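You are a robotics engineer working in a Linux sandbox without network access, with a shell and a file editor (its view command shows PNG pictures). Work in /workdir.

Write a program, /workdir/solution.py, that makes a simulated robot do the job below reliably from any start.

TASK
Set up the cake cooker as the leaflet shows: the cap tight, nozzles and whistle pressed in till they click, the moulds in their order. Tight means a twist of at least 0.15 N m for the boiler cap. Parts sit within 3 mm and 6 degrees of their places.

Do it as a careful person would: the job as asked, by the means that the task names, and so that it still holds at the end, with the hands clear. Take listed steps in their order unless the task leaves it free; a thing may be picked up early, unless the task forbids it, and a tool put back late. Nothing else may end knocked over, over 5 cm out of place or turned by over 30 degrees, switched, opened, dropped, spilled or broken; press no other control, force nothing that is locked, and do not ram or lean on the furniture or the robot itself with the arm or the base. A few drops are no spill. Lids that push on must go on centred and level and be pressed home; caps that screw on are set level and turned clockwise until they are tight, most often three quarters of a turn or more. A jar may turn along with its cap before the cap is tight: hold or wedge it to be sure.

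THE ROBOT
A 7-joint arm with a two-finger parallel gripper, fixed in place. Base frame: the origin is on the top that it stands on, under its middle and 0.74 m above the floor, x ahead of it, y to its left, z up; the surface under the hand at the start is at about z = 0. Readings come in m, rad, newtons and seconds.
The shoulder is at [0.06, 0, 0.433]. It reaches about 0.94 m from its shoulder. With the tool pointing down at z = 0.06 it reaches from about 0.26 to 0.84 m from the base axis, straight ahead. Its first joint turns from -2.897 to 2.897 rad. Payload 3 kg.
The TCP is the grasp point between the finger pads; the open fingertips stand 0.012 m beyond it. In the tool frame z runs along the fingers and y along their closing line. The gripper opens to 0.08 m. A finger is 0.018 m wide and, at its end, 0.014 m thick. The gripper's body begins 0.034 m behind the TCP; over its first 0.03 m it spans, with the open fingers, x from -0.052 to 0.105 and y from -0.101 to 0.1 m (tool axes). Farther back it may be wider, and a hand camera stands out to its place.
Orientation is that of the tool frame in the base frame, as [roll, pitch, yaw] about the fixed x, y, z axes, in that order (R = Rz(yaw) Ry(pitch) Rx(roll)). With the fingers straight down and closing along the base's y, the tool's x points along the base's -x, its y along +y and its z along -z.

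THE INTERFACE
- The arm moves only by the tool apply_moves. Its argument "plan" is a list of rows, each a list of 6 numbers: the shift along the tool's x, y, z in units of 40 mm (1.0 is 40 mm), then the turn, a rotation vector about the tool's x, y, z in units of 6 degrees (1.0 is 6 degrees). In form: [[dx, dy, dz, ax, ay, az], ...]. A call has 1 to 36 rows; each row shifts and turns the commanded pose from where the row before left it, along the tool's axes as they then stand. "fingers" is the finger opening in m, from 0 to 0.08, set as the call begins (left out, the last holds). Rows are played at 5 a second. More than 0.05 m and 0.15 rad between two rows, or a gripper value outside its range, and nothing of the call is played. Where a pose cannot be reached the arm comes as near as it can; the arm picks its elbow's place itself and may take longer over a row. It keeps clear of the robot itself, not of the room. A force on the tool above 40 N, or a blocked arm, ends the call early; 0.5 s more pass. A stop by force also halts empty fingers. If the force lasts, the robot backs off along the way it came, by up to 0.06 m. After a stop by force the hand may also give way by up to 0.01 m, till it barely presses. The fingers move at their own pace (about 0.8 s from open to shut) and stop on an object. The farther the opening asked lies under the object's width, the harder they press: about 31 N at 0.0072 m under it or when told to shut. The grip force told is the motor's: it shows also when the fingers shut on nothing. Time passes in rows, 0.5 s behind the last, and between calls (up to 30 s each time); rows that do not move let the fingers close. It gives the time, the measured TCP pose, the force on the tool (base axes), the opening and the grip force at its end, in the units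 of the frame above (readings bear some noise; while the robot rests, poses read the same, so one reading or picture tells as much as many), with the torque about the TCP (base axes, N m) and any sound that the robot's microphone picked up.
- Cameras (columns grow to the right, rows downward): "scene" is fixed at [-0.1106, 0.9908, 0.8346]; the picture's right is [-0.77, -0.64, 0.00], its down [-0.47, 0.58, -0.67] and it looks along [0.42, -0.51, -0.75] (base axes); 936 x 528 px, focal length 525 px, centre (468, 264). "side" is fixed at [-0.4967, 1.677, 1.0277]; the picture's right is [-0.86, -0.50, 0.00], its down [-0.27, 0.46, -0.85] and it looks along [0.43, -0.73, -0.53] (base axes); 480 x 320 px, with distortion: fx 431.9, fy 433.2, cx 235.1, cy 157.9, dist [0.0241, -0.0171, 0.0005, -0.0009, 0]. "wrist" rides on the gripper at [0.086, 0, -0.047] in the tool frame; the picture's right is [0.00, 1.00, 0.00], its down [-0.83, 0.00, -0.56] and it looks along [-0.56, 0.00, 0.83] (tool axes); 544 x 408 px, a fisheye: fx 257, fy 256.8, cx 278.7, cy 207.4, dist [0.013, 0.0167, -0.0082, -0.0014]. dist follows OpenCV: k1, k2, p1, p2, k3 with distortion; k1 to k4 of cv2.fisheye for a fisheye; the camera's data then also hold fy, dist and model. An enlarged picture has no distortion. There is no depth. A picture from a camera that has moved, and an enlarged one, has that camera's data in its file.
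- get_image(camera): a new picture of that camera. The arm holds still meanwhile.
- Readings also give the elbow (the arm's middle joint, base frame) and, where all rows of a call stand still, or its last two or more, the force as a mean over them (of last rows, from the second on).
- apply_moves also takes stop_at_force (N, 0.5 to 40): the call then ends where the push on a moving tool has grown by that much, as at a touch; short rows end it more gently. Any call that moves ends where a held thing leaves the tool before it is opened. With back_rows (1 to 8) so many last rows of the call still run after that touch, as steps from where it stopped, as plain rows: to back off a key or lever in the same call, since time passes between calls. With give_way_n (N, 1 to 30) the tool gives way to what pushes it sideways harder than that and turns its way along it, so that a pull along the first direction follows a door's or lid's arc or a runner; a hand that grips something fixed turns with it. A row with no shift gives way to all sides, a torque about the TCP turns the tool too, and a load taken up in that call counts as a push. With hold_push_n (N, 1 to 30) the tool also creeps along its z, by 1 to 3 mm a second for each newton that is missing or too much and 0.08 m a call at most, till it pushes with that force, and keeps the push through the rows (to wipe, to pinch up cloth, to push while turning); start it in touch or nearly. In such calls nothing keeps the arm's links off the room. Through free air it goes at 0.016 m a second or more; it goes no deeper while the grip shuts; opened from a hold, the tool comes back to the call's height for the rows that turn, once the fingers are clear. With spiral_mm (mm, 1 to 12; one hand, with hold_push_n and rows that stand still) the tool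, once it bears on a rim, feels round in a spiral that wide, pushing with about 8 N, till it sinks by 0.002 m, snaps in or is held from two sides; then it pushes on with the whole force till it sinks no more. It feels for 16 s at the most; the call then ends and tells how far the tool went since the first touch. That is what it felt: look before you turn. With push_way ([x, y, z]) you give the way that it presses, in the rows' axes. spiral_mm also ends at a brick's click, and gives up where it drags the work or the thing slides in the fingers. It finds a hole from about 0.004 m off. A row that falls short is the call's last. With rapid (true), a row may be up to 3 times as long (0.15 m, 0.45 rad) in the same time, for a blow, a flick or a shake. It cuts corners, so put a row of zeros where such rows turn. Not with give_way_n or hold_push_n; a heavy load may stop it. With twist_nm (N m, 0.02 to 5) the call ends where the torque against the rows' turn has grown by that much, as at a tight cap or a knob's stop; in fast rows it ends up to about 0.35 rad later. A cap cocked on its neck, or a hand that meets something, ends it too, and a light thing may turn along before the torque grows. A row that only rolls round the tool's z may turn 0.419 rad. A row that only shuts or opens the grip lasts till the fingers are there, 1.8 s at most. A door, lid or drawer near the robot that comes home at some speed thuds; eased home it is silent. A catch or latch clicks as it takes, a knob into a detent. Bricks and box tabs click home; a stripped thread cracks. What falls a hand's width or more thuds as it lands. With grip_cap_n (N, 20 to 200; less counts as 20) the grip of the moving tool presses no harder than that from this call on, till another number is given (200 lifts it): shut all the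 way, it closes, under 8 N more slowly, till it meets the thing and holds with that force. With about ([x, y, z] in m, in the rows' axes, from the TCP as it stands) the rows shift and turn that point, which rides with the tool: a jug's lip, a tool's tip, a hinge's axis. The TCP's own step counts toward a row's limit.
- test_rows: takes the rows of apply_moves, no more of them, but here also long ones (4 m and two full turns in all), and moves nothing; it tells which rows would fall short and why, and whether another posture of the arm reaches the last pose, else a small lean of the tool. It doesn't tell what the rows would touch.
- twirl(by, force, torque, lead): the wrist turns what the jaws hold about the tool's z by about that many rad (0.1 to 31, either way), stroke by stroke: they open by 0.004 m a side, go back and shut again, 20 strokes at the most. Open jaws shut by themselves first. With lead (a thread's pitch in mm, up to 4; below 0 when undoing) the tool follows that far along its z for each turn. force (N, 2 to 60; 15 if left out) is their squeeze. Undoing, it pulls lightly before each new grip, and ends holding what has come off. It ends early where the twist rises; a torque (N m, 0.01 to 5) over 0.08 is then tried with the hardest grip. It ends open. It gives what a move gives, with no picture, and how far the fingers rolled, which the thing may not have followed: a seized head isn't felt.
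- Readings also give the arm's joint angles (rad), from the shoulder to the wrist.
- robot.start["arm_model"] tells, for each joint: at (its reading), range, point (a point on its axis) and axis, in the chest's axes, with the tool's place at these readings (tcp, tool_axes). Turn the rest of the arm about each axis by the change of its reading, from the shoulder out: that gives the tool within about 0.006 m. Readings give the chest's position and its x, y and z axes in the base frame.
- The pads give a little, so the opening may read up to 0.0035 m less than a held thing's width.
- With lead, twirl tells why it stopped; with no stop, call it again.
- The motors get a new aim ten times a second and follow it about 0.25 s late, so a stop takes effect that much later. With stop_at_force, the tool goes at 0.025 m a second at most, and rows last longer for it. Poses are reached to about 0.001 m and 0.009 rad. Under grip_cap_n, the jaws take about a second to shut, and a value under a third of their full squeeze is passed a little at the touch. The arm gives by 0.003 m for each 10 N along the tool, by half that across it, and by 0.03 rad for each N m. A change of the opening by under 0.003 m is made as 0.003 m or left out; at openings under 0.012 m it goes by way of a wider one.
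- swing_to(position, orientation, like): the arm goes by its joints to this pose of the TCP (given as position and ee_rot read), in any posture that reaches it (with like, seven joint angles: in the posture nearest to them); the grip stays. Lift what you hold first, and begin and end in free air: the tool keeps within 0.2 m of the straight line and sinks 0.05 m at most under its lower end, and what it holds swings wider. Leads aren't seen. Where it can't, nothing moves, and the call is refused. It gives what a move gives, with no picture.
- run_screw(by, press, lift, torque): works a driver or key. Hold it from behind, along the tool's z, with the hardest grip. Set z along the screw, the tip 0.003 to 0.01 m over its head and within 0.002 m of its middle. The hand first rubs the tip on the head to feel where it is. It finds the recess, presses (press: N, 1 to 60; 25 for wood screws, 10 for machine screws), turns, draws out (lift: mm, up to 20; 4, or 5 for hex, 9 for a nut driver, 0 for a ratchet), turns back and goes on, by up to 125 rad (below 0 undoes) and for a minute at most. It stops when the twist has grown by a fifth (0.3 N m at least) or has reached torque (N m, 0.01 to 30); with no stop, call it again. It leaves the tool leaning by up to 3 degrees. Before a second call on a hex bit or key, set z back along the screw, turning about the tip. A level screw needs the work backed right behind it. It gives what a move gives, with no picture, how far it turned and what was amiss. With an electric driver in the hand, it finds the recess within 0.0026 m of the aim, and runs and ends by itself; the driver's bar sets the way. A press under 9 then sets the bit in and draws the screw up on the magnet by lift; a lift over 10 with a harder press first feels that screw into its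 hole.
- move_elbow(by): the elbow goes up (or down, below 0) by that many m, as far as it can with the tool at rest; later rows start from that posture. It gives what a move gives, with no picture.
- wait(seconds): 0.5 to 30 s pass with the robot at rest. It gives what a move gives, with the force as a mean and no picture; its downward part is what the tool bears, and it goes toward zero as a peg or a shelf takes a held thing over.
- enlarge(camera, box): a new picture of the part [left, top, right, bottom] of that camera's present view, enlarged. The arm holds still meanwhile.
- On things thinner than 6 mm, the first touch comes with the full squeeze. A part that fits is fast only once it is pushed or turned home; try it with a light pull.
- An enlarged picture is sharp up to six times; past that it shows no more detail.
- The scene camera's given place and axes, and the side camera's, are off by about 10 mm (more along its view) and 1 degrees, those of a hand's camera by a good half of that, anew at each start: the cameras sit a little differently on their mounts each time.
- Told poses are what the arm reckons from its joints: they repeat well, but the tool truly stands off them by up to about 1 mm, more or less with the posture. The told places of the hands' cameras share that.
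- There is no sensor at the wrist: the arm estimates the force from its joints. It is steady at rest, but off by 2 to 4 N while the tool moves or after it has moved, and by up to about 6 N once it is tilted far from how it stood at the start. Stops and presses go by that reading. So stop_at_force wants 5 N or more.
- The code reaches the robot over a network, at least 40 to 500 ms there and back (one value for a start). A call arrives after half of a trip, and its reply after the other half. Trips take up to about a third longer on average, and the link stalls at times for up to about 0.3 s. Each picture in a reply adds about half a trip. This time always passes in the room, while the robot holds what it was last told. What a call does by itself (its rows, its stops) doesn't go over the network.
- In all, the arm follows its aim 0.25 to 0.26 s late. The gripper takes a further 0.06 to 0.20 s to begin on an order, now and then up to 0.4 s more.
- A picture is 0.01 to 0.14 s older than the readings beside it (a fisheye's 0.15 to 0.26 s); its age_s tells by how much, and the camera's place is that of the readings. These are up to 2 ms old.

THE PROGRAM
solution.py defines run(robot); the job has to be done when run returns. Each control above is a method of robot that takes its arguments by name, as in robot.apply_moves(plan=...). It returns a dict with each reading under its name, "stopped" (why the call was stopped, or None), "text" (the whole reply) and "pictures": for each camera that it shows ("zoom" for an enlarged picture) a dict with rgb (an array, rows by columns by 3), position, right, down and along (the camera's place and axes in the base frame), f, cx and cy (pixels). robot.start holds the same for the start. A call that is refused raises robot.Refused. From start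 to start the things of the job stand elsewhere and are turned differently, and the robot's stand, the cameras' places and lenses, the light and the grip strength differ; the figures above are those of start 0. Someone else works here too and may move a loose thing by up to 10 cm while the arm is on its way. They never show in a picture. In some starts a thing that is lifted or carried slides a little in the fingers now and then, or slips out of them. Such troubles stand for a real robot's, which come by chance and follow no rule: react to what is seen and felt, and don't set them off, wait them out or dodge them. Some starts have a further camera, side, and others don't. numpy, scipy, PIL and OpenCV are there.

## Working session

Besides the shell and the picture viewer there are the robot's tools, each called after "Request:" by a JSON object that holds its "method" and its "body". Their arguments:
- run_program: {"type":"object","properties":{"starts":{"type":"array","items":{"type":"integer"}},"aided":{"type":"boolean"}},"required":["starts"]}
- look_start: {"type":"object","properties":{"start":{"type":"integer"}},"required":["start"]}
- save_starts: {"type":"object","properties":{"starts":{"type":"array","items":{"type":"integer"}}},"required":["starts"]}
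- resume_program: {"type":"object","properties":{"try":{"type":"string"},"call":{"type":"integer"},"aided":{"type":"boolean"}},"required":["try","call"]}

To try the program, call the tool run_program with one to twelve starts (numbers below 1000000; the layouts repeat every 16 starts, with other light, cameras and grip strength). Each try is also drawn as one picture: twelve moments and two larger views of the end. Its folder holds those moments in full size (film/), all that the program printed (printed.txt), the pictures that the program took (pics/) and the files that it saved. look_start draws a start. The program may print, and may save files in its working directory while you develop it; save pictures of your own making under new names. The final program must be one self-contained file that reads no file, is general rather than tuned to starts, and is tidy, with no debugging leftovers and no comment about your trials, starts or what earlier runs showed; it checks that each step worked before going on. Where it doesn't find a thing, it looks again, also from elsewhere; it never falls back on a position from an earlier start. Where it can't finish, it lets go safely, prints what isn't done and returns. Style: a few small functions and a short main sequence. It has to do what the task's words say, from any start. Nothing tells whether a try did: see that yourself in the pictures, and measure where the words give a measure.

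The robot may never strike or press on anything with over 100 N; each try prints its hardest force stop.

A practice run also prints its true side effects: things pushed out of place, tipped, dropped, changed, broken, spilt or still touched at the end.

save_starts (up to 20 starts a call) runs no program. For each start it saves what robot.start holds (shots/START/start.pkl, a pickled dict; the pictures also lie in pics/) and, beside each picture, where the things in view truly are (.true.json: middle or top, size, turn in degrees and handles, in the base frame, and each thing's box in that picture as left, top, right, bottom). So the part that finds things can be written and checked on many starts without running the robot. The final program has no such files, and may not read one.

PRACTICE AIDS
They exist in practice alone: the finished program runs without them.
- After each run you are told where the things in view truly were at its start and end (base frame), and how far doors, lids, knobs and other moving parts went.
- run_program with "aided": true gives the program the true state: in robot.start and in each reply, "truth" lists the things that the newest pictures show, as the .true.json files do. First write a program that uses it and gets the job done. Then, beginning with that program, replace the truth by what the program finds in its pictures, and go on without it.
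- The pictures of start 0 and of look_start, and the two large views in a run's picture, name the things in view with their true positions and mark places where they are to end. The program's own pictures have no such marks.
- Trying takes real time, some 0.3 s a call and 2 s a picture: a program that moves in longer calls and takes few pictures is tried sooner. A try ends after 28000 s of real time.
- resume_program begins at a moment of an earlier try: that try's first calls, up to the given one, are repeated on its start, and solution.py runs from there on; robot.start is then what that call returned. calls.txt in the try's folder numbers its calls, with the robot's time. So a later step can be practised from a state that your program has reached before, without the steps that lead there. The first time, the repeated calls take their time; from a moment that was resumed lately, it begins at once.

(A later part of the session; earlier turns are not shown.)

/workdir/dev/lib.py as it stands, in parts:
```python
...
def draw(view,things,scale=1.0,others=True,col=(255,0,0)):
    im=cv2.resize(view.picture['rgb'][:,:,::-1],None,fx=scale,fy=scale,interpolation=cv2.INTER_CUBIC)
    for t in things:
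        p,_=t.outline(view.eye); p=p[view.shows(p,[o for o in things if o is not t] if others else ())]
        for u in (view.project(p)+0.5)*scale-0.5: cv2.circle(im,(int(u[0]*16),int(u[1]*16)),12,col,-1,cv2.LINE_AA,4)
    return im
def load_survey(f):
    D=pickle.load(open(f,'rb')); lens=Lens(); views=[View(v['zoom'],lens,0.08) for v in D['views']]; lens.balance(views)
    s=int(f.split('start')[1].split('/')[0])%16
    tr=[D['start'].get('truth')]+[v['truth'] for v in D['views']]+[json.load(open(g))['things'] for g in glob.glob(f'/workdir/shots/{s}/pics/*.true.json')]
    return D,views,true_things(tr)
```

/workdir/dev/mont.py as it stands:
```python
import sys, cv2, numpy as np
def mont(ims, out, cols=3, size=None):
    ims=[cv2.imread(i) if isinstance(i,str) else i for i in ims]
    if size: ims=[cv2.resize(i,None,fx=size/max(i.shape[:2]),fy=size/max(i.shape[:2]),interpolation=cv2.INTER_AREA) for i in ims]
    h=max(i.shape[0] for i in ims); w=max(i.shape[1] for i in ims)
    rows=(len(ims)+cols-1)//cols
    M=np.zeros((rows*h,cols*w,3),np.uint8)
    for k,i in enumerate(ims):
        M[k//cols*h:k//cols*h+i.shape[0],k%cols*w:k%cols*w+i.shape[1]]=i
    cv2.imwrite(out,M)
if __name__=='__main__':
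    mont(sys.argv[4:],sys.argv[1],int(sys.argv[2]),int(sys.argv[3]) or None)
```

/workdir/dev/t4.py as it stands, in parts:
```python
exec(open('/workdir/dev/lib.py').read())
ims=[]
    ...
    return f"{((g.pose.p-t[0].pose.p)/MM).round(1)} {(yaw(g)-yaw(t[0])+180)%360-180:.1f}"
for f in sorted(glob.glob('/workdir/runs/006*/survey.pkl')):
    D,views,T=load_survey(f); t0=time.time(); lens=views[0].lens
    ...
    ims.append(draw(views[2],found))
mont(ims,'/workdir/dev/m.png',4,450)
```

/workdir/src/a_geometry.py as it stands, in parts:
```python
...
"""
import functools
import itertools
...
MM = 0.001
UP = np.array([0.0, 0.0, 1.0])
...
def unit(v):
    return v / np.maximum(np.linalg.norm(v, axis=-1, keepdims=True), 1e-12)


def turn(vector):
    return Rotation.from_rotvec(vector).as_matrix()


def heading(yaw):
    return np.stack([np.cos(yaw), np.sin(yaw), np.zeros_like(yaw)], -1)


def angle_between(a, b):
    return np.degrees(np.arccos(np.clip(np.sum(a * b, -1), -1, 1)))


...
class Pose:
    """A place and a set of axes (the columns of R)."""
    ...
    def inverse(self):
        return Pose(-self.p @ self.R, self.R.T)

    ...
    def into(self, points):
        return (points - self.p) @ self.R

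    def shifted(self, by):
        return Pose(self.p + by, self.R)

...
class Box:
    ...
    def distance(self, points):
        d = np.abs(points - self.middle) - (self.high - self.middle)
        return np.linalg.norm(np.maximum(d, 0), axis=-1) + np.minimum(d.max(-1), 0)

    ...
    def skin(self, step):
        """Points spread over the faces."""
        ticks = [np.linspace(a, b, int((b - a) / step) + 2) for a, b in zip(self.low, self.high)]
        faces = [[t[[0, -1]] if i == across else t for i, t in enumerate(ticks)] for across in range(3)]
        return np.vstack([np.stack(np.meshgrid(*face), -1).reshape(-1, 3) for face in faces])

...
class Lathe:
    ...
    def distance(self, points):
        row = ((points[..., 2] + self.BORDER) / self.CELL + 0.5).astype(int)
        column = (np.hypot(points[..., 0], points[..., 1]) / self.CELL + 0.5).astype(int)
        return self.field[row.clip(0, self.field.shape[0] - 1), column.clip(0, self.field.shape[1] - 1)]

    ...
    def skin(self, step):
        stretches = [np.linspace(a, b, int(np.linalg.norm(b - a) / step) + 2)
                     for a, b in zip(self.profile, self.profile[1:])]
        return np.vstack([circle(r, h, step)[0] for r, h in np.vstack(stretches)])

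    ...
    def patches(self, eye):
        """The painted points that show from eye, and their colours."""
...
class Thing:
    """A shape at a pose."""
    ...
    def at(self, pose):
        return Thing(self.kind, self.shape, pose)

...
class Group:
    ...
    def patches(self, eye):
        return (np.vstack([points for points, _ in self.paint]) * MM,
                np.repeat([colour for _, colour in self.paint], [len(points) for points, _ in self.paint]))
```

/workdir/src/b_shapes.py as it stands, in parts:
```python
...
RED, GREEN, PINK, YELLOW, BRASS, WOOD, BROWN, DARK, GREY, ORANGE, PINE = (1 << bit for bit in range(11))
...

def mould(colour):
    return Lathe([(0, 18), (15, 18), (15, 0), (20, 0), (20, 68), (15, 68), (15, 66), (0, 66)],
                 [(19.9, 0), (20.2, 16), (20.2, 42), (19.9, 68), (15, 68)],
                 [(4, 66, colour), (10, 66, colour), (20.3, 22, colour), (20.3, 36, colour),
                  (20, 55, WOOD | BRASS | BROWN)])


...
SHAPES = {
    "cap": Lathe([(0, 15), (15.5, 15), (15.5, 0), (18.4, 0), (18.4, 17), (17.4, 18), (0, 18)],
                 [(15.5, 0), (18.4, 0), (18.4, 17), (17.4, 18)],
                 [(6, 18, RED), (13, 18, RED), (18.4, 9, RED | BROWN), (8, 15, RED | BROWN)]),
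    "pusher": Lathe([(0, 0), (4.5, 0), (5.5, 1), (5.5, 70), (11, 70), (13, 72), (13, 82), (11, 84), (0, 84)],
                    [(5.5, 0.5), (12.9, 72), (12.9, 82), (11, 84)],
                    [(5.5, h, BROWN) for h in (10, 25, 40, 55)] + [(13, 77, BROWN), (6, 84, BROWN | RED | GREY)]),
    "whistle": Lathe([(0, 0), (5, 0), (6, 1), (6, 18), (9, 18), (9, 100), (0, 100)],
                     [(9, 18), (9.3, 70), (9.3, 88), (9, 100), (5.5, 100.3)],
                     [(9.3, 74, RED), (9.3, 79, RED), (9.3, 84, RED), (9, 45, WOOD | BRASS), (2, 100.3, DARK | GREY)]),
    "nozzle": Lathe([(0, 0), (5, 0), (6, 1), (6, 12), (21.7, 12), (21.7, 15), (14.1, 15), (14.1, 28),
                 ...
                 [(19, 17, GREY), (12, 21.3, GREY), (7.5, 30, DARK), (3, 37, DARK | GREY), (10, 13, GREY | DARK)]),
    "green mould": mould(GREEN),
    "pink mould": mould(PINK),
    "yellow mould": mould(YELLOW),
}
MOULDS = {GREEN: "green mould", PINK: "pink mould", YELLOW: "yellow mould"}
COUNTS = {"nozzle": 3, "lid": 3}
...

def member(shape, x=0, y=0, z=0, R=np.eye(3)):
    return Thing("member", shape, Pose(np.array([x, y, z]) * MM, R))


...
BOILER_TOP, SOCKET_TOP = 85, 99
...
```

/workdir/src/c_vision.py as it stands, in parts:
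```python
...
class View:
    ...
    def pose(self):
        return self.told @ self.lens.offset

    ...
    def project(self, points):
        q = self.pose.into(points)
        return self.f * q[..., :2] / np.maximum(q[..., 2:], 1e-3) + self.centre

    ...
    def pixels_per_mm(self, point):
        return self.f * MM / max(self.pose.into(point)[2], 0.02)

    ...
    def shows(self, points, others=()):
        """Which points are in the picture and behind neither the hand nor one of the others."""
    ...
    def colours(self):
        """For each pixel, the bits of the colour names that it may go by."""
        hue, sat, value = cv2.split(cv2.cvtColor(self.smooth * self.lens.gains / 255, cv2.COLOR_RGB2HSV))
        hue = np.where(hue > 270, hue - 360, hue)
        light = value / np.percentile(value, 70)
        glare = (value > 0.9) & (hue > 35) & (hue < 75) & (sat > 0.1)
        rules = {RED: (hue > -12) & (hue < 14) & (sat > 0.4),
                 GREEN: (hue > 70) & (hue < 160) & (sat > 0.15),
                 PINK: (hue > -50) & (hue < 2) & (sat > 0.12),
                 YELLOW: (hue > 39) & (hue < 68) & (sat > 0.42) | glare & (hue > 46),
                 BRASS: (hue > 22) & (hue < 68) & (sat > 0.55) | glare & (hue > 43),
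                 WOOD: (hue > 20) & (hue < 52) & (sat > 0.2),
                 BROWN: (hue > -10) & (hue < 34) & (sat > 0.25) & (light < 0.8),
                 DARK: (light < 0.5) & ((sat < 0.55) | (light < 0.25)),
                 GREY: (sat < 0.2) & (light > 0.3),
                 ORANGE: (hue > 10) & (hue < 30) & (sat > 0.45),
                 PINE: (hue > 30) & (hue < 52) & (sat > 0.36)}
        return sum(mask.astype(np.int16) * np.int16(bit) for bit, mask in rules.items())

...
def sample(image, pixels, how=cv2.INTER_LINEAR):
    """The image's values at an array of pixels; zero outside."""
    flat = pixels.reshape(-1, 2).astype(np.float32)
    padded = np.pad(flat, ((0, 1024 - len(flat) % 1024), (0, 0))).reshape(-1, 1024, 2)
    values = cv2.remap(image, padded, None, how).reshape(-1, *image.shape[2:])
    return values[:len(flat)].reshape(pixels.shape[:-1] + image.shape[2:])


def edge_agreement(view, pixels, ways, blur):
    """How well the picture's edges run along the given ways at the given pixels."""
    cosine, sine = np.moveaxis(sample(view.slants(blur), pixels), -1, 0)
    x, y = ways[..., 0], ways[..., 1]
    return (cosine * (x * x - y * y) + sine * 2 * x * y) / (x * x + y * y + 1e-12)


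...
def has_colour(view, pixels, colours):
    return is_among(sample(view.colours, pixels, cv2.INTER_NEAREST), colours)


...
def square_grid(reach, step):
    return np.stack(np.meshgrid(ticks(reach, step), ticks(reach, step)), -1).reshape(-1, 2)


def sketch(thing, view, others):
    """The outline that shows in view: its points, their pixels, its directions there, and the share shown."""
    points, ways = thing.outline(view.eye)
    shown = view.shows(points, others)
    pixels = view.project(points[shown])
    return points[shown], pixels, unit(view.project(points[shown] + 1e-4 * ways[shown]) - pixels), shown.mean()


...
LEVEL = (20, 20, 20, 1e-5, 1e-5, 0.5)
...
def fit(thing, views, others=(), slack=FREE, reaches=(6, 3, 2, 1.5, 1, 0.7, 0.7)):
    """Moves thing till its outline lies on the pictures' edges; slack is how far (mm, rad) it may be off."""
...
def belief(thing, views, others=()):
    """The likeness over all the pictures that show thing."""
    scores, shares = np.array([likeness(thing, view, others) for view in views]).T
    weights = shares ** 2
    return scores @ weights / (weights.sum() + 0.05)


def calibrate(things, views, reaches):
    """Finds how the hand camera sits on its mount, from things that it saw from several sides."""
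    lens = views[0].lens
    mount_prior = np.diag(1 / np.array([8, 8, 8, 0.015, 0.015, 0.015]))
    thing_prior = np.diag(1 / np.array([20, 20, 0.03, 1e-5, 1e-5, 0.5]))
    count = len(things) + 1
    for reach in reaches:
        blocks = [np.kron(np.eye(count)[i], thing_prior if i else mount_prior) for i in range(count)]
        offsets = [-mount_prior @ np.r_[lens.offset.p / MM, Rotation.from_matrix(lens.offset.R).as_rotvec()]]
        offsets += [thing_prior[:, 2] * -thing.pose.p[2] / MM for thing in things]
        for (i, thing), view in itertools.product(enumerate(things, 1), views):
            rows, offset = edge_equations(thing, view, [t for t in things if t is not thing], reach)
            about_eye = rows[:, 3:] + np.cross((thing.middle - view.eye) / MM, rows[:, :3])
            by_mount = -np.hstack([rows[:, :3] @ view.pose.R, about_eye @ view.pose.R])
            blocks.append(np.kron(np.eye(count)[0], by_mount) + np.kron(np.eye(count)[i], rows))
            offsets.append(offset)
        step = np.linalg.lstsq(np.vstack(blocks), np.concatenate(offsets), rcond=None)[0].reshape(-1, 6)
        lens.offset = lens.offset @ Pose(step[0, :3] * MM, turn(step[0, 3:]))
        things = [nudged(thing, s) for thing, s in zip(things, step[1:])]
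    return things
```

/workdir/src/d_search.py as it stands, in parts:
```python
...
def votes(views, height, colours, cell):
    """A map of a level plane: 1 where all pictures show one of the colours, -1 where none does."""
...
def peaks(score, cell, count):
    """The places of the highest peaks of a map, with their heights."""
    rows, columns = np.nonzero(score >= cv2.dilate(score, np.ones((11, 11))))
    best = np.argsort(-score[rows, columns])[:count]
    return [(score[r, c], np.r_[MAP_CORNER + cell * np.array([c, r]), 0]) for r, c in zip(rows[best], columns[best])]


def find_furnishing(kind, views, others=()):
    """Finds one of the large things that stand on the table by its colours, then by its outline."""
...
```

```bash
cd /workdir; sed -i 's/np.array(\[8, 8, 8, 0.015, 0.015, 0.015\])/np.array([5, 5, 12, 0.012, 0.012, 0.012])/' src/c_vision.py
cat > dev/cal.py <<'E'
exec(open('/workdir/dev/lib.py').read())
# calibrate all surveys, store offsets + furnishings
out={}
for f in sorted(glob.glob('/workdir/runs/006*/survey.pkl')):
    D,views,T=load_survey(f); lens=views[0].lens
    for r in ((25,15,8,4,3,2),(6,4,2,1.5,1,1)):
        b=find_furnishing('boiler',views); b,=calibrate([b],views,r)
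    found=[b]
    for k in ('leaflet','board','tray'): found.append(find_furnishing(k,views,found[:2]))
    found[:3]=calibrate(found[:3],views,(3,2,1.5,1,1))
    print(f[-20:-11],(lens.offset.p/MM).round(1),np.degrees(Rotation.from_matrix(lens.offset.R).as_rotvec()).round(2),[round(belief(g,views,[o for o in found[:2] if o is not g]),2) for g in found])
    out[f]=(lens.offset.p,lens.offset.R,[(g.kind,g.pose.p,g.pose.R) for g in found])
pickle.dump(out,open('/workdir/dev/cal.pkl','wb'))
E
cat >> dev/lib.py <<'E'
def load_cal(f):
    D,views,T=load_survey(f); p,R,fs=pickle.load(open('/workdir/dev/cal.pkl','rb'))[f]; views[0].lens.offset=Pose(p,R)
    return D,views,T,[Thing(k,FURNISHINGS[k],Pose(p,R)) for k,p,R in fs]
E
python3 dev/cal.py
cat > dev/t1.py <<'E'
exec(open('/workdir/dev/lib.py').read())
stats={}; ims=[]
for f in sorted(glob.glob('/workdir/runs/006*/survey.pkl')):
    D,views,T,F=load_cal(f); lens=views[0].lens
    line=''
    T=[t for t in T if t.kind in SHAPES]
    for t in T:
        if t.true_tilt: continue
        o=[x for x in T if x is not t]+F[:2]
        g=fit(t,views,o,LEVEL)
        line+=f'{t.kind[:3]} {np.linalg.norm(g.middle-t.middle)/MM:.1f}/{belief(g,views,o):.2f} '
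        for v in views:
            sp,c=g.shape.patches(g.pose.into(v.eye)); P=g.pose.out(sp); ok=v.shows(P,o)
            hit=has_colour(v,v.project(P),c); px=sample(v.smooth*lens.gains,v.project(P)); ref=np.percentile((v.smooth*lens.gains).max(-1)/255,70)
            for s_,c_,h_,o_,p_ in zip(sp,c,hit,ok,px):
                hsv=cv2.cvtColor(np.float32([[p_/255]]),cv2.COLOR_RGB2HSV)[0,0]
                if o_: stats.setdefault((t.kind,int(c_),round(s_[2]/MM)),[]).append((h_,*hsv,hsv[2]/ref))
    print('   ',line)
    if len(ims)<4: ims.append(draw(views[1],F+T,1.7))
mont(ims,'/workdir/dev/m.png',2)
for k,v in sorted(stats.items()):
    v=np.array(v); v[:,1]=np.where(v[:,1]>270,v[:,1]-360,v[:,1]); print(k,len(v),v[:,0].mean().round(2),'H',np.percentile(v[:,1],[5,50,95]).round(),'S',np.percentile(v[:,2],[5,50,95]).round(2),'V',np.percentile(v[:,3],[5,50,95]).round(2),'L',np.percentile(v[:,4],[5,50,95]).round(2))
E
python3 dev/t1.py
```

```text
6_start16 [-2.  -0.9  0.5] [-0.02  0.   -0.05] [np.float64(0.55), np.float64(0.71), np.float64(0.42), np.float64(0.46)]
6_start18 [ 2.8 -4.2 -8. ] [0.21 0.19 0.48] [np.float64(0.56), np.float64(0.73), np.float64(0.56), np.float64(0.63)]
6_start23 [ -1.8  -2.2 -15.7] [ 0.12  0.04 -0.02] [np.float64(0.65), np.float64(0.81), np.float64(0.69), np.float64(0.51)]
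6_start24 [-0.4 -3.1 21.2] [0.44 0.03 0.11] [np.float64(0.56), np.float64(0.77), np.float64(0.53), np.float64(0.58)]
6_start25 [ 4.1 -1.3  9.5] [-0.4   0.16  0.06] [np.float64(0.71), np.float64(0.81), np.float64(0.67), np.float64(0.64)]
6_start28 [ -0.7   0.2 -12.8] [ 0.13 -0.71 -0.6 ] [np.float64(0.62), np.float64(0.76), np.float64(0.63), np.float64(0.64)]
6_start29 [ 2.9 -1.6 -2.5] [ 0.49 -0.36 -0.47] [np.float64(0.63), np.float64(0.81), np.float64(0.61), np.float64(0.67)]
6_start36 [ 2.4 -1.4 -7. ] [-0.36  0.25  0.01] [np.float64(0.52), np.float64(0.71), np.float64(0.52), np.float64(0.46)]
    gre 1.1/0.81 lid 1.7/0.83 pin 0.9/0.81 lid 1.8/0.81 yel 1.8/0.77 lid 1.9/0.82 pus 1.8/0.62 noz 2.0/0.82 noz 2.0/0.85 noz 1.8/0.82 cap 1.9/0.89 whi 3.9/0.32 
    gre 0.3/0.81 lid 0.8/0.84 pin 0.4/0.81 lid 0.8/0.87 yel 0.7/0.79 lid 1.4/0.88 pus 0.6/0.70 noz 1.7/0.80 cap 0.7/0.93 whi 1.0/0.77 
    gre 0.7/0.84 lid 1.2/0.89 pin 0.7/0.81 lid 1.2/0.90 yel 0.7/0.89 lid 0.9/0.89 noz 1.6/0.87 noz 1.1/0.81 cap 1.5/0.92 whi 2.5/0.67 
    gre 0.4/0.78 lid 1.2/0.78 pin 0.4/0.87 lid 1.4/0.80 yel 0.7/0.72 lid 1.5/0.82 pus 1.2/0.61 noz 0.7/0.85 noz 1.7/0.80 cap 2.8/0.86 whi 1.4/0.67 
    gre 0.6/0.84 lid 0.4/0.86 pin 0.7/0.84 lid 0.7/0.87 yel 0.9/0.77 lid 0.8/0.88 noz 1.2/0.82 noz 0.6/0.87 noz 0.8/0.87 cap 1.4/0.94 whi 0.9/0.68 
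    gre 0.7/0.88 lid 1.2/0.89 pin 1.3/0.88 lid 0.8/0.89 yel 1.1/0.83 lid 2.0/0.86 pus 1.1/0.68 noz 0.5/0.88 cap 3.1/0.93 whi 0.9/0.75 
    gre 0.7/0.82 lid 1.4/0.87 pin 1.0/0.85 lid 1.7/0.83 yel 0.7/0.74 lid 2.0/0.84 pus 1.1/0.75 noz 2.0/0.83 noz 1.7/0.83 cap 2.1/0.93 whi 1.5/0.74 
    gre 0.8/0.79 lid 1.6/0.80 pin 0.7/0.77 lid 1.5/0.81 yel 0.7/0.75 lid 1.8/0.80 pus 0.6/0.71 noz 1.8/0.79 cap 0.5/0.85 whi 6.8/0.50 
('cap', 1, 18) 453 1.0 H [-1.  1.  2.] S [0.47 0.55 0.64] V [0.71 0.79 0.89] L [1.11 1.23 1.41]
('cap', 65, 9) 55 1.0 H [ 6. 12. 15.] S [0.49 0.77 0.8 ] V [0.25 0.35 0.42] L [0.38 0.53 0.68]
('green mould', 2, 22) 60 0.67 H [52. 75. 86.] S [0.58 0.62 0.67] V [0.23 0.3  0.37] L [0.37 0.44 0.54]
('green mould', 2, 36) 57 0.79 H [56. 79. 90.] S [0.58 0.61 0.67] V [0.25 0.31 0.39] L [0.4  0.49 0.58]
('green mould', 2, 66) 430 1.0 H [102. 105. 107.] S [0.33 0.37 0.43] V [0.68 0.77 0.93] L [1.09 1.16 1.35]
('green mould', 112, 55) 46 1.0 H [29. 33. 35.] S [0.58 0.62 0.69] V [0.42 0.53 0.62] L [0.69 0.79 0.93]
('lid', 128, 30) 123 0.93 H [-69.   7. 256.] S [0.03 0.06 0.19] V [0.12 0.19 0.37] L [0.2  0.3  0.56]
('lid', 256, 17) 1160 0.94 H [-29.  30. 245.] S [0.02 0.06 0.2 ] V [0.3  0.47 0.98] L [0.46 0.72 1.48]
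('lid', 256, 21) 642 1.0 H [-59. 217. 249.] S [0.01 0.04 0.11] V [0.28 0.59 1.04] L [0.44 0.89 1.58]
('lid', 384, 37) 672 1.0 H [-77. 240. 263.] S [0.03 0.05 0.07] V [0.2  0.29 0.44] L [0.31 0.43 0.64]
('nozzle', 16, 15) 342 0.94 H [38. 42. 60.] S [0.36 0.7  0.79] V [0.42 0.77 0.96] L [0.69 1.24 1.61]
('nozzle', 16, 22) 110 1.0 H [35. 37. 40.] S [0.83 0.95 0.99] V [0.31 0.46 0.68] L [0.47 0.74 1.13]
('nozzle', 16, 30) 254 1.0 H [40. 43. 68.] S [0.27 0.69 0.76] V [0.4  0.82 0.98] L [0.69 1.38 1.64]
('pink mould', 4, 22) 66 0.95 H [-7. -4.  1.] S [0.5  0.55 0.59] V [0.41 0.47 0.56] L [0.65 0.7  0.83]
('pink mould', 4, 36) 63 0.95 H [-9. -5.  2.] S [0.5  0.54 0.58] V [0.44 0.52 0.6 ] L [0.71 0.76 0.89]
('pink mould', 4, 66) 384 1.0 H [-30. -17. -13.] S [0.2  0.32 0.36] V [0.85 0.93 0.99] L [1.29 1.42 1.56]
('pink mould', 112, 55) 54 1.0 H [30. 34. 36.] S [0.56 0.6  0.66] V [0.43 0.53 0.61] L [0.71 0.79 0.9 ]
('pusher', 64, 10) 37 0.86 H [27. 31. 33.] S [0.48 0.65 0.73] V [0.21 0.26 0.44] L [0.33 0.43 0.71]
('pusher', 64, 25) 35 1.0 H [27. 29. 33.] S [0.49 0.63 0.72] V [0.24 0.3  0.48] L [0.4  0.48 0.76]
('pusher', 64, 40) 34 0.91 H [27. 29. 32.] S [0.47 0.64 0.71] V [0.25 0.3  0.49] L [0.4  0.49 0.8 ]
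('pusher', 64, 55) 31 0.87 H [27. 30. 34.] S [0.45 0.64 0.73] V [0.23 0.29 0.45] L [0.36 0.44 0.74]
('pusher', 64, 77) 34 0.97 H [25. 28. 31.] S [0.53 0.63 0.7 ] V [0.23 0.29 0.4 ] L [0.37 0.48 0.62]
('pusher', 321, 84) 94 0.57 H [14. 18. 21.] S [0.24 0.38 0.46] V [0.4  0.51 0.58] L [0.66 0.78 0.94]
('whistle', 1, 74) 34 0.56 H [ 9. 14. 19.] S [0.57 0.77 0.82] V [0.37 0.44 0.54] L [0.61 0.73 0.85]
('whistle', 1, 79) 34 0.79 H [ 7.  9. 16.] S [0.57 0.77 0.8 ] V [0.38 0.43 0.5 ] L [0.62 0.71 0.83]
('whistle', 1, 84) 34 0.65 H [ 8. 12. 20.] S [0.55 0.77 0.81] V [0.37 0.42 0.49] L [0.6  0.69 0.8 ]
('whistle', 48, 45) 38 1.0 H [36. 37. 38.] S [0.47 0.6  0.63] V [0.48 0.56 0.67] L [0.79 0.92 1.06]
('whistle', 384, 100) 80 0.81 H [23. 35. 40.] S [0.07 0.18 0.33] V [0.25 0.3  0.34] L [0.41 0.49 0.56]
('yellow mould', 8, 22) 68 0.5 H [34. 39. 43.] S [0.58 0.8  0.87] V [0.28 0.42 0.57] L [0.42 0.67 0.84]
('yellow mould', 8, 36) 71 0.59 H [35. 40. 44.] S [0.62 0.8  0.88] V [0.29 0.45 0.59] L [0.43 0.71 0.9 ]
('yellow mould', 8, 66) 489 0.99 H [46. 50. 59.] S [0.34 0.5  0.59] V [0.83 0.93 0.99] L [1.31 1.43 1.59]
('yellow mould', 112, 55) 68 1.0 H [30. 34. 39.] S [0.52 0.59 0.69] V [0.3  0.45 0.58] L [0.44 0.71 0.85]
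```

```bash
cd /workdir; python3 - <<'E'
s=open('src/c_vision.py').read()
s=s.replace("GREEN: (hue > 70)","GREEN: (hue > 66)").replace("(hue > -12) & (hue < 14) & (sat > 0.4)","(hue > -10) & (hue < 15) & (sat > 0.38)")
s=s.replace("BROWN: (hue > -10) & (hue < 34) & (sat > 0.25) & (light < 0.8)","BROWN: (hue > 0) & ((hue < 34) & (sat > 0.45) & (light < 0.75) | (hue < 24) & (sat > 0.2) & (light < 1))")
s=s.replace("BRASS: (hue > 22)","BRASS: (hue > 33)")
open('src/c_vision.py','w').write(s)
s=open('src/b_shapes.py').read()
s=s.replace('''                 [(4, 66, colour), (10, 66, colour), (20.3, 22, colour), (20.3, 36, colour),
                  (20, 55, WOOD | BRASS | BROWN)])''','''                 [(4, 66, colour), (10, 66, colour), (20.3, 22, band), (20.3, 36, band), (20, 55, WOOD)])''')
s=s.replace("def mould(colour):","def mould(colour, band):").replace("mould(GREEN)","mould(GREEN, GREEN)").replace("mould(PINK)","mould(PINK, PINK)").replace("mould(YELLOW)","mould(YELLOW, YELLOW | BRASS)")
s=s.replace("[(13, 77, BROWN), (6, 84, BROWN | RED | GREY)]","[(13, 77, BROWN), (6, 84, BROWN)]")
s=s.replace("[(9.3, 74, RED), (9.3, 79, RED), (9.3, 84, RED), (9, 45, WOOD | BRASS), (2, 100.3, DARK | GREY)]","[(9.3, 76, RED), (9.3, 79, RED), (9.3, 82, RED), (9, 45, WOOD), (2, 100.3, DARK | GREY)]")
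a=s.index('MOULDS = {'); b=s.index('def member')
s=s[:a]+'''
# For each part: its telling colour, where on its axis that shows (standing, toppled),
# and the tilts (degrees) at which the part can come to rest, the likelier ones first.
MARKS = {
    "cap": (RED, 16, 9, [(0,), (180, 90)]),
    "whistle": (RED, 79, 79, [(0,), (90,)]),
    "pusher": (BROWN, 80, 77, [(0,), (84, 180)]),
    "nozzle": (BRASS, 20, 16, [(0, 35), (120, 180)]),
    "green mould": (GREEN, 66, 29, [(0,), (90, 180)]),
    "pink mould": (PINK, 66, 29, [(0,), (90, 180)]),
    "yellow mould": (YELLOW, 66, 29, [(0,), (90, 180)]),
    "lid": (GREY | DARK, 20, 16, [(0,), (90, 128)]),
}


'''+s[b:]
open('src/b_shapes.py','w').write(s)
E
cat >> src/d_search.py <<'E'


def floor_under(point, things):
    """The height of the table, board, tray or boiler under a point."""
    slabs = [(thing.pose.into(point), thing.shape.members[0].shape) for thing in things
             if thing.kind in ("boiler", "board", "tray")]
    return max([0.0] + [slab.high[2] for local, slab in slabs if (np.abs(local[:2]) < slab.high[:2]).all()])


def resting(kind, place, tilt, yaw):
    """A part that rests at a tilt, with its telling colour over place."""
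    shape, axes = SHAPES[kind], turn(yaw * UP) @ turn([0, np.radians(tilt), 0])
    mark = axes[:, 2] * MARKS[kind][2 if tilt else 1] * MM
    depth = (shape.profile @ [-np.sin(np.radians(tilt)), np.cos(np.radians(tilt))]).min()
    return Thing(kind, shape, Pose(place - [mark[0], mark[1], depth], axes))


def spots_of_colour(kind, tilt, views, known, count):
    """Places on the table, or on the boiler, over which the pictures show a blot of the part's colour."""
    colour, cell = MARKS[kind][0], 3 * MM
    size, height = SHAPES[kind].radius / cell, resting(kind, np.zeros(3), tilt, 0).pose.out(
        UP * MARKS[kind][2 if tilt else 1] * MM)[2]
    spots = []
    for level in (5 * MM, BOILER_TOP * MM):
        layer = votes(views, level + height, colour, cell)
        blot = cv2.GaussianBlur(layer, (0, 0), 0.5 * size) - cv2.GaussianBlur(layer, (0, 0), 1.5 * size)
        for score, place in peaks(blot, cell, 60):
            place[2] = floor_under(place, known)
            free = all(thing.distance(place + height * UP) > 2 * MM for thing in known)
            if free and abs(place[2] - level) < 0.02 and place[:2] @ place[:2] < 1:
                spots.append((score, place))
    return [place for _, place in sorted(spots, key=lambda spot: -spot[0])[:count]]


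def slide_onto_edges(thing, views, others):
    """Slides thing over the table to where its outline agrees best with the pictures; gives that agreement too."""
    shifts = np.pad(square_grid(12 * MM, 2 * MM), ((0, 0), (0, 1)))
    total, count = np.zeros(len(shifts)), 20
    for view in views:
        _, pixels, ways, _ = sketch(thing, view, others)
        slides = view.project(thing.middle + shifts) - view.project(thing.middle)
        blur = 1 if view.pixels_per_mm(thing.middle) < 1 else 2
        total += edge_agreement(view, pixels + slides[:, None], ways, blur).sum(1)
        count += len(pixels)
    return total.max() / count, thing.at(thing.pose.shifted(shifts[np.argmax(total)]))


def part_at(kind, place, tilt, views, known):
    """The best fit of a part that rests at about this place and tilt, and the belief in it."""
    views = [view for view in views if view.shows(place[None] + 0.02 * UP)[0]]
    views = sorted(views, key=lambda view: np.linalg.norm(view.eye - place))[:4]
    others = [thing for thing in known if thing.kind not in ("board", "tray")]
    steps = 1 if tilt % 180 == 0 else int(SHAPES[kind].reach / (2 * MM)) + 2
    guesses = [slide_onto_edges(resting(kind, place, tilt, yaw), views[:3], others)
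               for yaw in np.linspace(0, 2 * np.pi, steps, endpoint=False)]
    fitted = [fit(thing, views, others, RESTING if steps > 1 else LEVEL, (3, 3, 2, 1.5, 1))
              for score, thing in sorted(guesses, key=lambda guess: -guess[0])[:2] if score > 0.1]
    return [(belief(thing, views, others), thing) for thing in fitted]


def overlap(a, b):
    return min(a.distance(b.skin(6 * MM)).min(), b.distance(a.skin(6 * MM)).min()) < -3 * MM or (
        np.linalg.norm(a.middle - b.middle) < 12 * MM)


def find_parts(wanted, views, known):
    """Finds loose parts of the wanted kinds (a list, with repeats) that aren't among the known things."""
    candidates, found = [], []
    for stage, sure in ((0, 0.6), (1, 0.45)):
        missing = list((collections.Counter(wanted) - collections.Counter(part.kind for part in found)).elements())
        for kind in dict.fromkeys(missing):
            for tilt in MARKS[kind][3][stage]:
                for place in spots_of_colour(kind, tilt, views, known + found, missing.count(kind) + 3):
                    candidates += part_at(kind, place, tilt, views, known + found)
        found = []
        for score, part in sorted(candidates, key=lambda candidate: -candidate[0]):
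            room = sum(other.kind == part.kind for other in found) < wanted.count(part.kind)
            if score > sure and room and not any(overlap(part, other) for other in found):
                found.append(part)
    find_parts.candidates = candidates
    return found
E
sed -i 's/^import functools/import collections\nimport functools/' src/a_geometry.py
sed -i 's/^LEVEL = .*/RESTING = (20, 20, 5, 0.3, 0.3, 0.5)\nLEVEL = (20, 20, 5, 1e-5, 1e-5, 0.5)/' src/c_vision.py
cat > dev/t5.py <<'E'
exec(open('/workdir/dev/lib.py').read())
ims=[]
W=['cap','whistle','pusher']+['nozzle']*3+['green mould','pink mould','yellow mould']+['lid']*3
for f in sorted(glob.glob('/workdir/runs/006*/survey.pkl')):
    D,views,T,F=load_cal(f); t0=time.time()
    P=find_parts(W,views,F); line=f'{f[-20:-11]} {time.time()-t0:.0f}s n={len(P)} '
    for p in P:
        c=[t for t in T if t.kind==p.kind]; t=min(c,key=lambda t:np.linalg.norm(t.middle-p.middle))
        sc=[s for s,q in find_parts.candidates if q is p][0]
        line+=f'{p.kind[:3]} {sc:.2f} {np.linalg.norm(t.middle-p.middle)/MM:.0f}'+(f' {p.tilt:.0f}/{t.true_tilt}' if t.true_tilt or p.tilt>1 else '')+'; '
    print(line)
    print('      rejected:',[(q.kind[:3],round(float(s),2),int(q.tilt),int(min(np.linalg.norm(q.middle-p.middle) for p in P)/MM)) for s,q in sorted(find_parts.candidates,key=lambda c:-c[0]) if q not in P and not any(q.kind==p.kind and angle_between(q.pose.axis,p.pose.axis)<8 and np.linalg.norm(q.middle-p.middle)<0.005 for p in P)][:7])
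    ims.append(draw(views[4],F[:2]+P,1.5)[250:,:])
mont(ims,'/workdir/dev/m.png',2)
E
python3 dev/t5.py
```

```text
6_start16 3s n=11 cap 0.89 2; lid 0.84 2; noz 0.84 2; lid 0.82 2; noz 0.82 2; noz 0.82 2; pin 0.82 1; lid 0.81 2; gre 0.81 1; yel 0.78 2; pus 0.72 2; 
      rejected: [('noz', 0.46, 38, 3), ('noz', 0.45, 39, 3), ('noz', 0.44, 35, 2), ('noz', 0.43, 32, 2), ('noz', 0.43, 34, 2), ('noz', 0.35, 38, 2), ('noz', 0.27, 0, 24)]
6_start18 3s n=11 cap 0.90 1; lid 0.88 1; lid 0.87 1; yel 0.85 1; lid 0.84 1; gre 0.83 0; pin 0.81 0; noz 0.80 2; pus 0.77 1; whi 0.75 1; noz 0.72 1 36/35; 
      rejected: [('noz', 0.46, 29, 4), ('noz', 0.42, 32, 1), ('noz', 0.39, 0, 4), ('noz', 0.35, 179, 118), ('noz', 0.32, 120, 116), ('noz', 0.31, 122, 115), ('noz', 0.29, 32, 120)]
6_start23 5s n=11 cap 0.92 2; lid 0.90 1; lid 0.89 1; yel 0.89 1; lid 0.88 1; noz 0.87 2; gre 0.83 1; noz 0.82 1; pin 0.81 1; noz 0.80 1 36/35; pus 0.63 3 84/84; 
      rejected: [('noz', 0.55, 24, 3), ('noz', 0.54, 32, 7), ('noz', 0.52, 24, 2), ('noz', 0.52, 32, 6), ('noz', 0.46, 0, 3), ('lid', 0.42, 0, 142), ('pus', 0.32, 82, 9)]
6_start24 4s n=12 pin 0.87 0; noz 0.86 1; cap 0.85 2; lid 0.82 2; lid 0.81 1; noz 0.80 2; yel 0.80 1; gre 0.79 0; lid 0.78 1; pus 0.70 1; whi 0.70 1; noz 0.57 1 35/35; 
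      rejected: [('noz', 0.52, 25, 1), ('noz', 0.51, 112, 0), ('noz', 0.5, 25, 3), ('noz', 0.49, 29, 4), ('noz', 0.48, 31, 2), ('noz', 0.45, 180, 3), ('noz', 0.42, 179, 19)]
6_start25 4s n=11 cap 0.93 1; lid 0.88 1; lid 0.88 1; lid 0.87 0; noz 0.87 1; noz 0.87 1; gre 0.85 1; pin 0.84 1; noz 0.81 1; yel 0.81 1; whi 0.73 1; 
      rejected: [('noz', 0.57, 25, 1), ('noz', 0.53, 26, 1), ('noz', 0.45, 29, 2), ('pus', 0.43, 82, 126), ('noz', 0.42, 34, 2), ('noz', 0.4, 36, 2), ('noz', 0.4, 33, 2)]
6_start28 4s n=11 cap 0.92 3; lid 0.90 1; lid 0.89 1; noz 0.89 0; gre 0.89 1; pin 0.88 1; lid 0.87 2; yel 0.86 1; noz 0.82 0 36/35; pus 0.75 1; noz 0.71 1 35/35; 
      rejected: [('noz', 0.49, 0, 6), ('noz', 0.47, 33, 2), ('noz', 0.46, 30, 2), ('whi', 0.4, 89, 32), ('whi', 0.33, 95, 32), ('noz', 0.29, 0, 4), ('noz', 0.28, 0, 20)]
6_start29 3s n=12 cap 0.90 2; lid 0.86 1; pin 0.85 1; noz 0.84 2; lid 0.84 2; lid 0.84 2; noz 0.82 2; pus 0.82 1; gre 0.82 1; yel 0.81 1; whi 0.77 2; noz 0.72 1 36/35; 
      rejected: [('noz', 0.44, 30, 2), ('noz', 0.44, 34, 3), ('noz', 0.43, 33, 2), ('noz', 0.43, 33, 2), ('noz', 0.35, 0, 4), ('yel', 0.2, 0, 27), ('yel', 0.18, 0, 19)]
6_start36 4s n=11 cap 0.83 1; yel 0.81 1; lid 0.81 2; lid 0.81 2; lid 0.80 2; gre 0.80 1; noz 0.80 2; pus 0.78 1; pin 0.78 1; noz 0.67 1 35/35; noz 0.52 6 133/35; 
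      rejected: [('noz', 0.52, 34, 6), ('noz', 0.42, 26, 1), ('noz', 0.41, 35, 3), ('noz', 0.4, 179, 2), ('noz', 0.4, 118, 5), ('whi', 0.37, 86, 34), ('noz', 0.36, 31, 0)]
```

```bash
cd /workdir; cat > src/e_arm.py <<'E'


# ---------------------------------------------------------------- the arm

SHOULDER = np.array([0.06, 0, 0.433])
DOWN = np.diag([-1.0, 1.0, -1.0])
MID_SPIN = -0.785
STILL = [0.0] * 6


def polar(pose, spin_near=MID_SPIN):
    """A tool pose as the arm has it: bearing, radius, height, lean (two values) and the last joint's spin."""
    x, y, _ = pose.p - SHOULDER
    bearing = np.arctan2(y, x)
    axes = turn(-bearing * UP) @ pose.R
    lean = unit(np.cross(-UP, axes[:, 2])) * np.radians(angle_between(-UP, axes[:, 2]))
    level = turn(-lean) @ axes @ DOWN
    spin = spin_near + (np.pi - np.arctan2(level[1, 0], level[0, 0]) - spin_near) % (2 * np.pi) - np.pi
    return np.array([bearing, np.hypot(x, y), pose.p[2], lean[0], lean[1], spin])


def from_polar(bearing, radius, height, lean_x, lean_y, spin):
    place = SHOULDER * [1, 1, 0] + radius * heading(bearing) + height * UP
    return Pose(place, turn(bearing * UP) @ turn([lean_x, lean_y, 0]) @ turn(-spin * UP) @ DOWN)


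def rows_along(poses, step=0.045, sweep=0.14):
    """The rows that lead through the poses in straight lines."""
    rows = []
    for start, end in zip(poses, poses[1:]):
        change = start.inverse() @ end
        spin = Rotation.from_matrix(change.R).as_rotvec()
        count = int(max(np.linalg.norm(change.p) / step, np.linalg.norm(spin) / sweep)) + 1
        rows += [[*map(float, change.p @ turn(spin * i / count) / count / 0.04), *map(float, np.degrees(spin) / count / 6)]
                 for i in range(count)]
    return rows
E
cat src/*.py > solution.py; cat >> solution.py <<'E'
import pickle
def run(robot):
    out=[]
    def pose_of(r): return Pose(r['position'],Rotation.from_euler('xyz',r['ee_rot']).as_matrix())
    def tests(az,targets):
        home=from_polar(az,0.5,0.25,0,0,MID_SPIN)
        r=robot.swing_to(position=home.p.tolist(),orientation=Rotation.from_matrix(home.R).as_euler('xyz').tolist(),like=[az,0.1,0,2.2,0,0.8,MID_SPIN])
        print(r['joint angles']); now=pose_of(r)
        for rad,z,lx,ly in targets:
            line=''
            for sp in np.radians(np.arange(-225,136,22.5)):
                a=np.array([az,0.5,0.25,0,0,MID_SPIN]); b=np.array([az,0.5,z+0.1,np.radians(lx),np.radians(ly),sp])
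                path=[now]+[from_polar(*(a+(b-a)*t)) for t in (0.33,0.66,1)]+[from_polar(az,rad,z+0.08,*b[3:]),from_polar(az,rad,z,*b[3:])]
                t=robot.test_rows(plan=rows_along(path,9,9))['text']
                out.append((az,rad,z,lx,ly,sp,t))
                line+='.' if 'every row' in t else 'B' if 'body' in t else 'J' if 'joint' in t else 'R' if 'reach' in t else '?'
            print(round(az,2),rad,z,lx,ly,line)
    tests(0.0,[(0.19,0.042,0,ly) for ly in (0,15,30,45)]+[(0.23,0.042,0,ly) for ly in (0,20)]+[(0.27,0.042,0,0),(0.25,0.2,0,0),(0.25,0.2,0,20),(0.3,0.2,0,0),(0.35,0.3,0,0)])
    tests(0.8,[(0.276,0.042,0,ly) for ly in (0,20)]+[(0.25,0.11,0,0),(0.25,0.2,0,0),(0.3,0.2,0,0),(0.35,0.3,0,0),(0.35,0.03,0,-35),(0.45,0.03,0,-35),(0.45,0.03,0,35),(0.45,0.03,35,0),(0.45,0.03,-35,0),(0.7,0.03,0,35),(0.7,0.03,35,0)])
    tests(1.2,[(rad,0.09,0,ly) for rad,ly in ((0.75,0),(0.79,0),(0.85,-10),(0.85,-20),(0.85,-30))]+[(0.82,0.03,0,-10),(0.82,0.03,0,-25),(0.75,0.3,0,0)])
    pickle.dump(out,open('map.pkl','wb'))
E
```

```text
(no output)
```

Request:
{"method": "run_program", "body": {"starts": [0], "aided": true}}

```text
start 0: the program ran to its end; ended at 77 s after 547 calls; force stops 0; side effects: none; picture: runs/008_start0/film.png
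truly, at the start (base frame, m): cake boiler middle [0.27, 0.41, 0.05], turned -90.0 degrees; green bamboo mould middle [0.38, 0.12, 0.038], turned -90.0 degrees; mould lid middle [0.25, 0.2, 0.023], turned -90.0 degrees; pink bamboo mould middle [0.38, 0.04, 0.038], turned -90.0 degrees; mould lid middle [0.25, 0.12, 0.023], turned -90.0 degrees; yellow bamboo mould middle [0.396, 0.37, 0.034], turned -117.0 degrees; mould lid middle [0.25, 0.04, 0.023], turned -90.0 degrees; cake pusher middle [0.278, 0.731, 0.051], turned -140.0 degrees; steam nozzle middle [0.165, 0.817, 0.024], turned 36.0 degrees; steam nozzle middle [0.173, 0.747, 0.024], turned -97.0 degrees; steam nozzle middle [0.192, 0.597, 0.024], turned -73.0 degrees; boiler cap middle [0.293, 0.581, 0.018], turned 7.0 degrees; bamboo whistle middle [0.395, 0.78, 0.059], turned -90.0 degrees
truly, at the end (base frame, m): cake boiler middle [0.27, 0.41, 0.05], turned -90.0 degrees; green bamboo mould middle [0.38, 0.12, 0.038], turned -90.0 degrees; mould lid middle [0.25, 0.2, 0.023], turned -90.0 degrees; pink bamboo mould middle [0.38, 0.04, 0.038], turned -90.0 degrees; mould lid middle [0.25, 0.12, 0.023], turned -90.0 degrees; yellow bamboo mould middle [0.396, 0.37, 0.034], turned -117.0 degrees; mould lid middle [0.25, 0.04, 0.023], turned -90.0 degrees; cake pusher middle [0.278, 0.731, 0.051], turned -140.0 degrees; steam nozzle middle [0.165, 0.817, 0.024], turned 36.0 degrees; steam nozzle middle [0.173, 0.747, 0.024], turned -97.0 degrees; steam nozzle middle [0.192, 0.597, 0.024], turned -73.0 degrees; boiler cap middle [0.293, 0.581, 0.018], turned 7.0 degrees; bamboo whistle middle [0.395, 0.78, 0.059], turned -90.0 degrees; nozzle board middle [0.31, 0.7, 0.013], turned -90.0 degrees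; cake cooker leaflet middle [0.577, 0.404, 0.133], turned -90.0 degrees; mould tray middle [0.31, 0.12, 0.007], turned -90.0 degrees
[0.042, 0.157, -0.042, 2.402, 0.017, 0.581, -0.803]
0.0 0.19 0.042 0 0 .....BBB.JJJ.JJJ.
0.0 0.19 0.042 0 15 BBB..............
0.0 0.19 0.042 0 30 .................
0.0 0.19 0.042 0 45 .................
0.0 0.23 0.042 0 0 .................
0.0 0.23 0.042 0 20 .................
0.0 0.27 0.042 0 0 .................
0.0 0.25 0.2 0 0 BBJJJJJJJJJJJJJJJ
0.0 0.25 0.2 0 20 .................
0.0 0.3 0.2 0 0 .................
0.0 0.35 0.3 0 0 .................
[0.766, 0.159, 0.033, 2.4, -0.005, 0.585, -0.782]
0.8 0.276 0.042 0 0 .................
0.8 0.276 0.042 0 20 .................
0.8 0.25 0.11 0 0 BBJBBBBBBBBBBBJBB
0.8 0.25 0.2 0 0 BBJBBBBBBBBBBBJJB
0.8 0.3 0.2 0 0 ................B
0.8 0.35 0.3 0 0 .................
0.8 0.35 0.03 0 -35 JJJJJJJJJJJJJBBBB
0.8 0.45 0.03 0 -35 .................
0.8 0.45 0.03 0 35 .................
0.8 0.45 0.03 35 0 .................
0.8 0.45 0.03 -35 0 ................B
0.8 0.7 0.03 0 35 JRRRRRRRRRRRRRRRJ
0.8 0.7 0.03 35 0 J................
[1.162, 0.161, 0.038, 2.398, -0.019, 0.586, -0.768]
1.2 0.75 0.09 0 0 .................
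1.2 0.79 0.09 0 0 J................
1.2 0.85 0.09 0 -10 JRRRRRRRRRRRRRRRJ
1.2 0.85 0.09 0 -20 J...............J
1.2 0.85 0.09 0 -30 .................
1.2 0.82 0.03 0 -10 JRRRRRRRRRRRRRRRJ
1.2 0.82 0.03 0 -25 .................
1.2 0.75 0.3 0 0 .................
```

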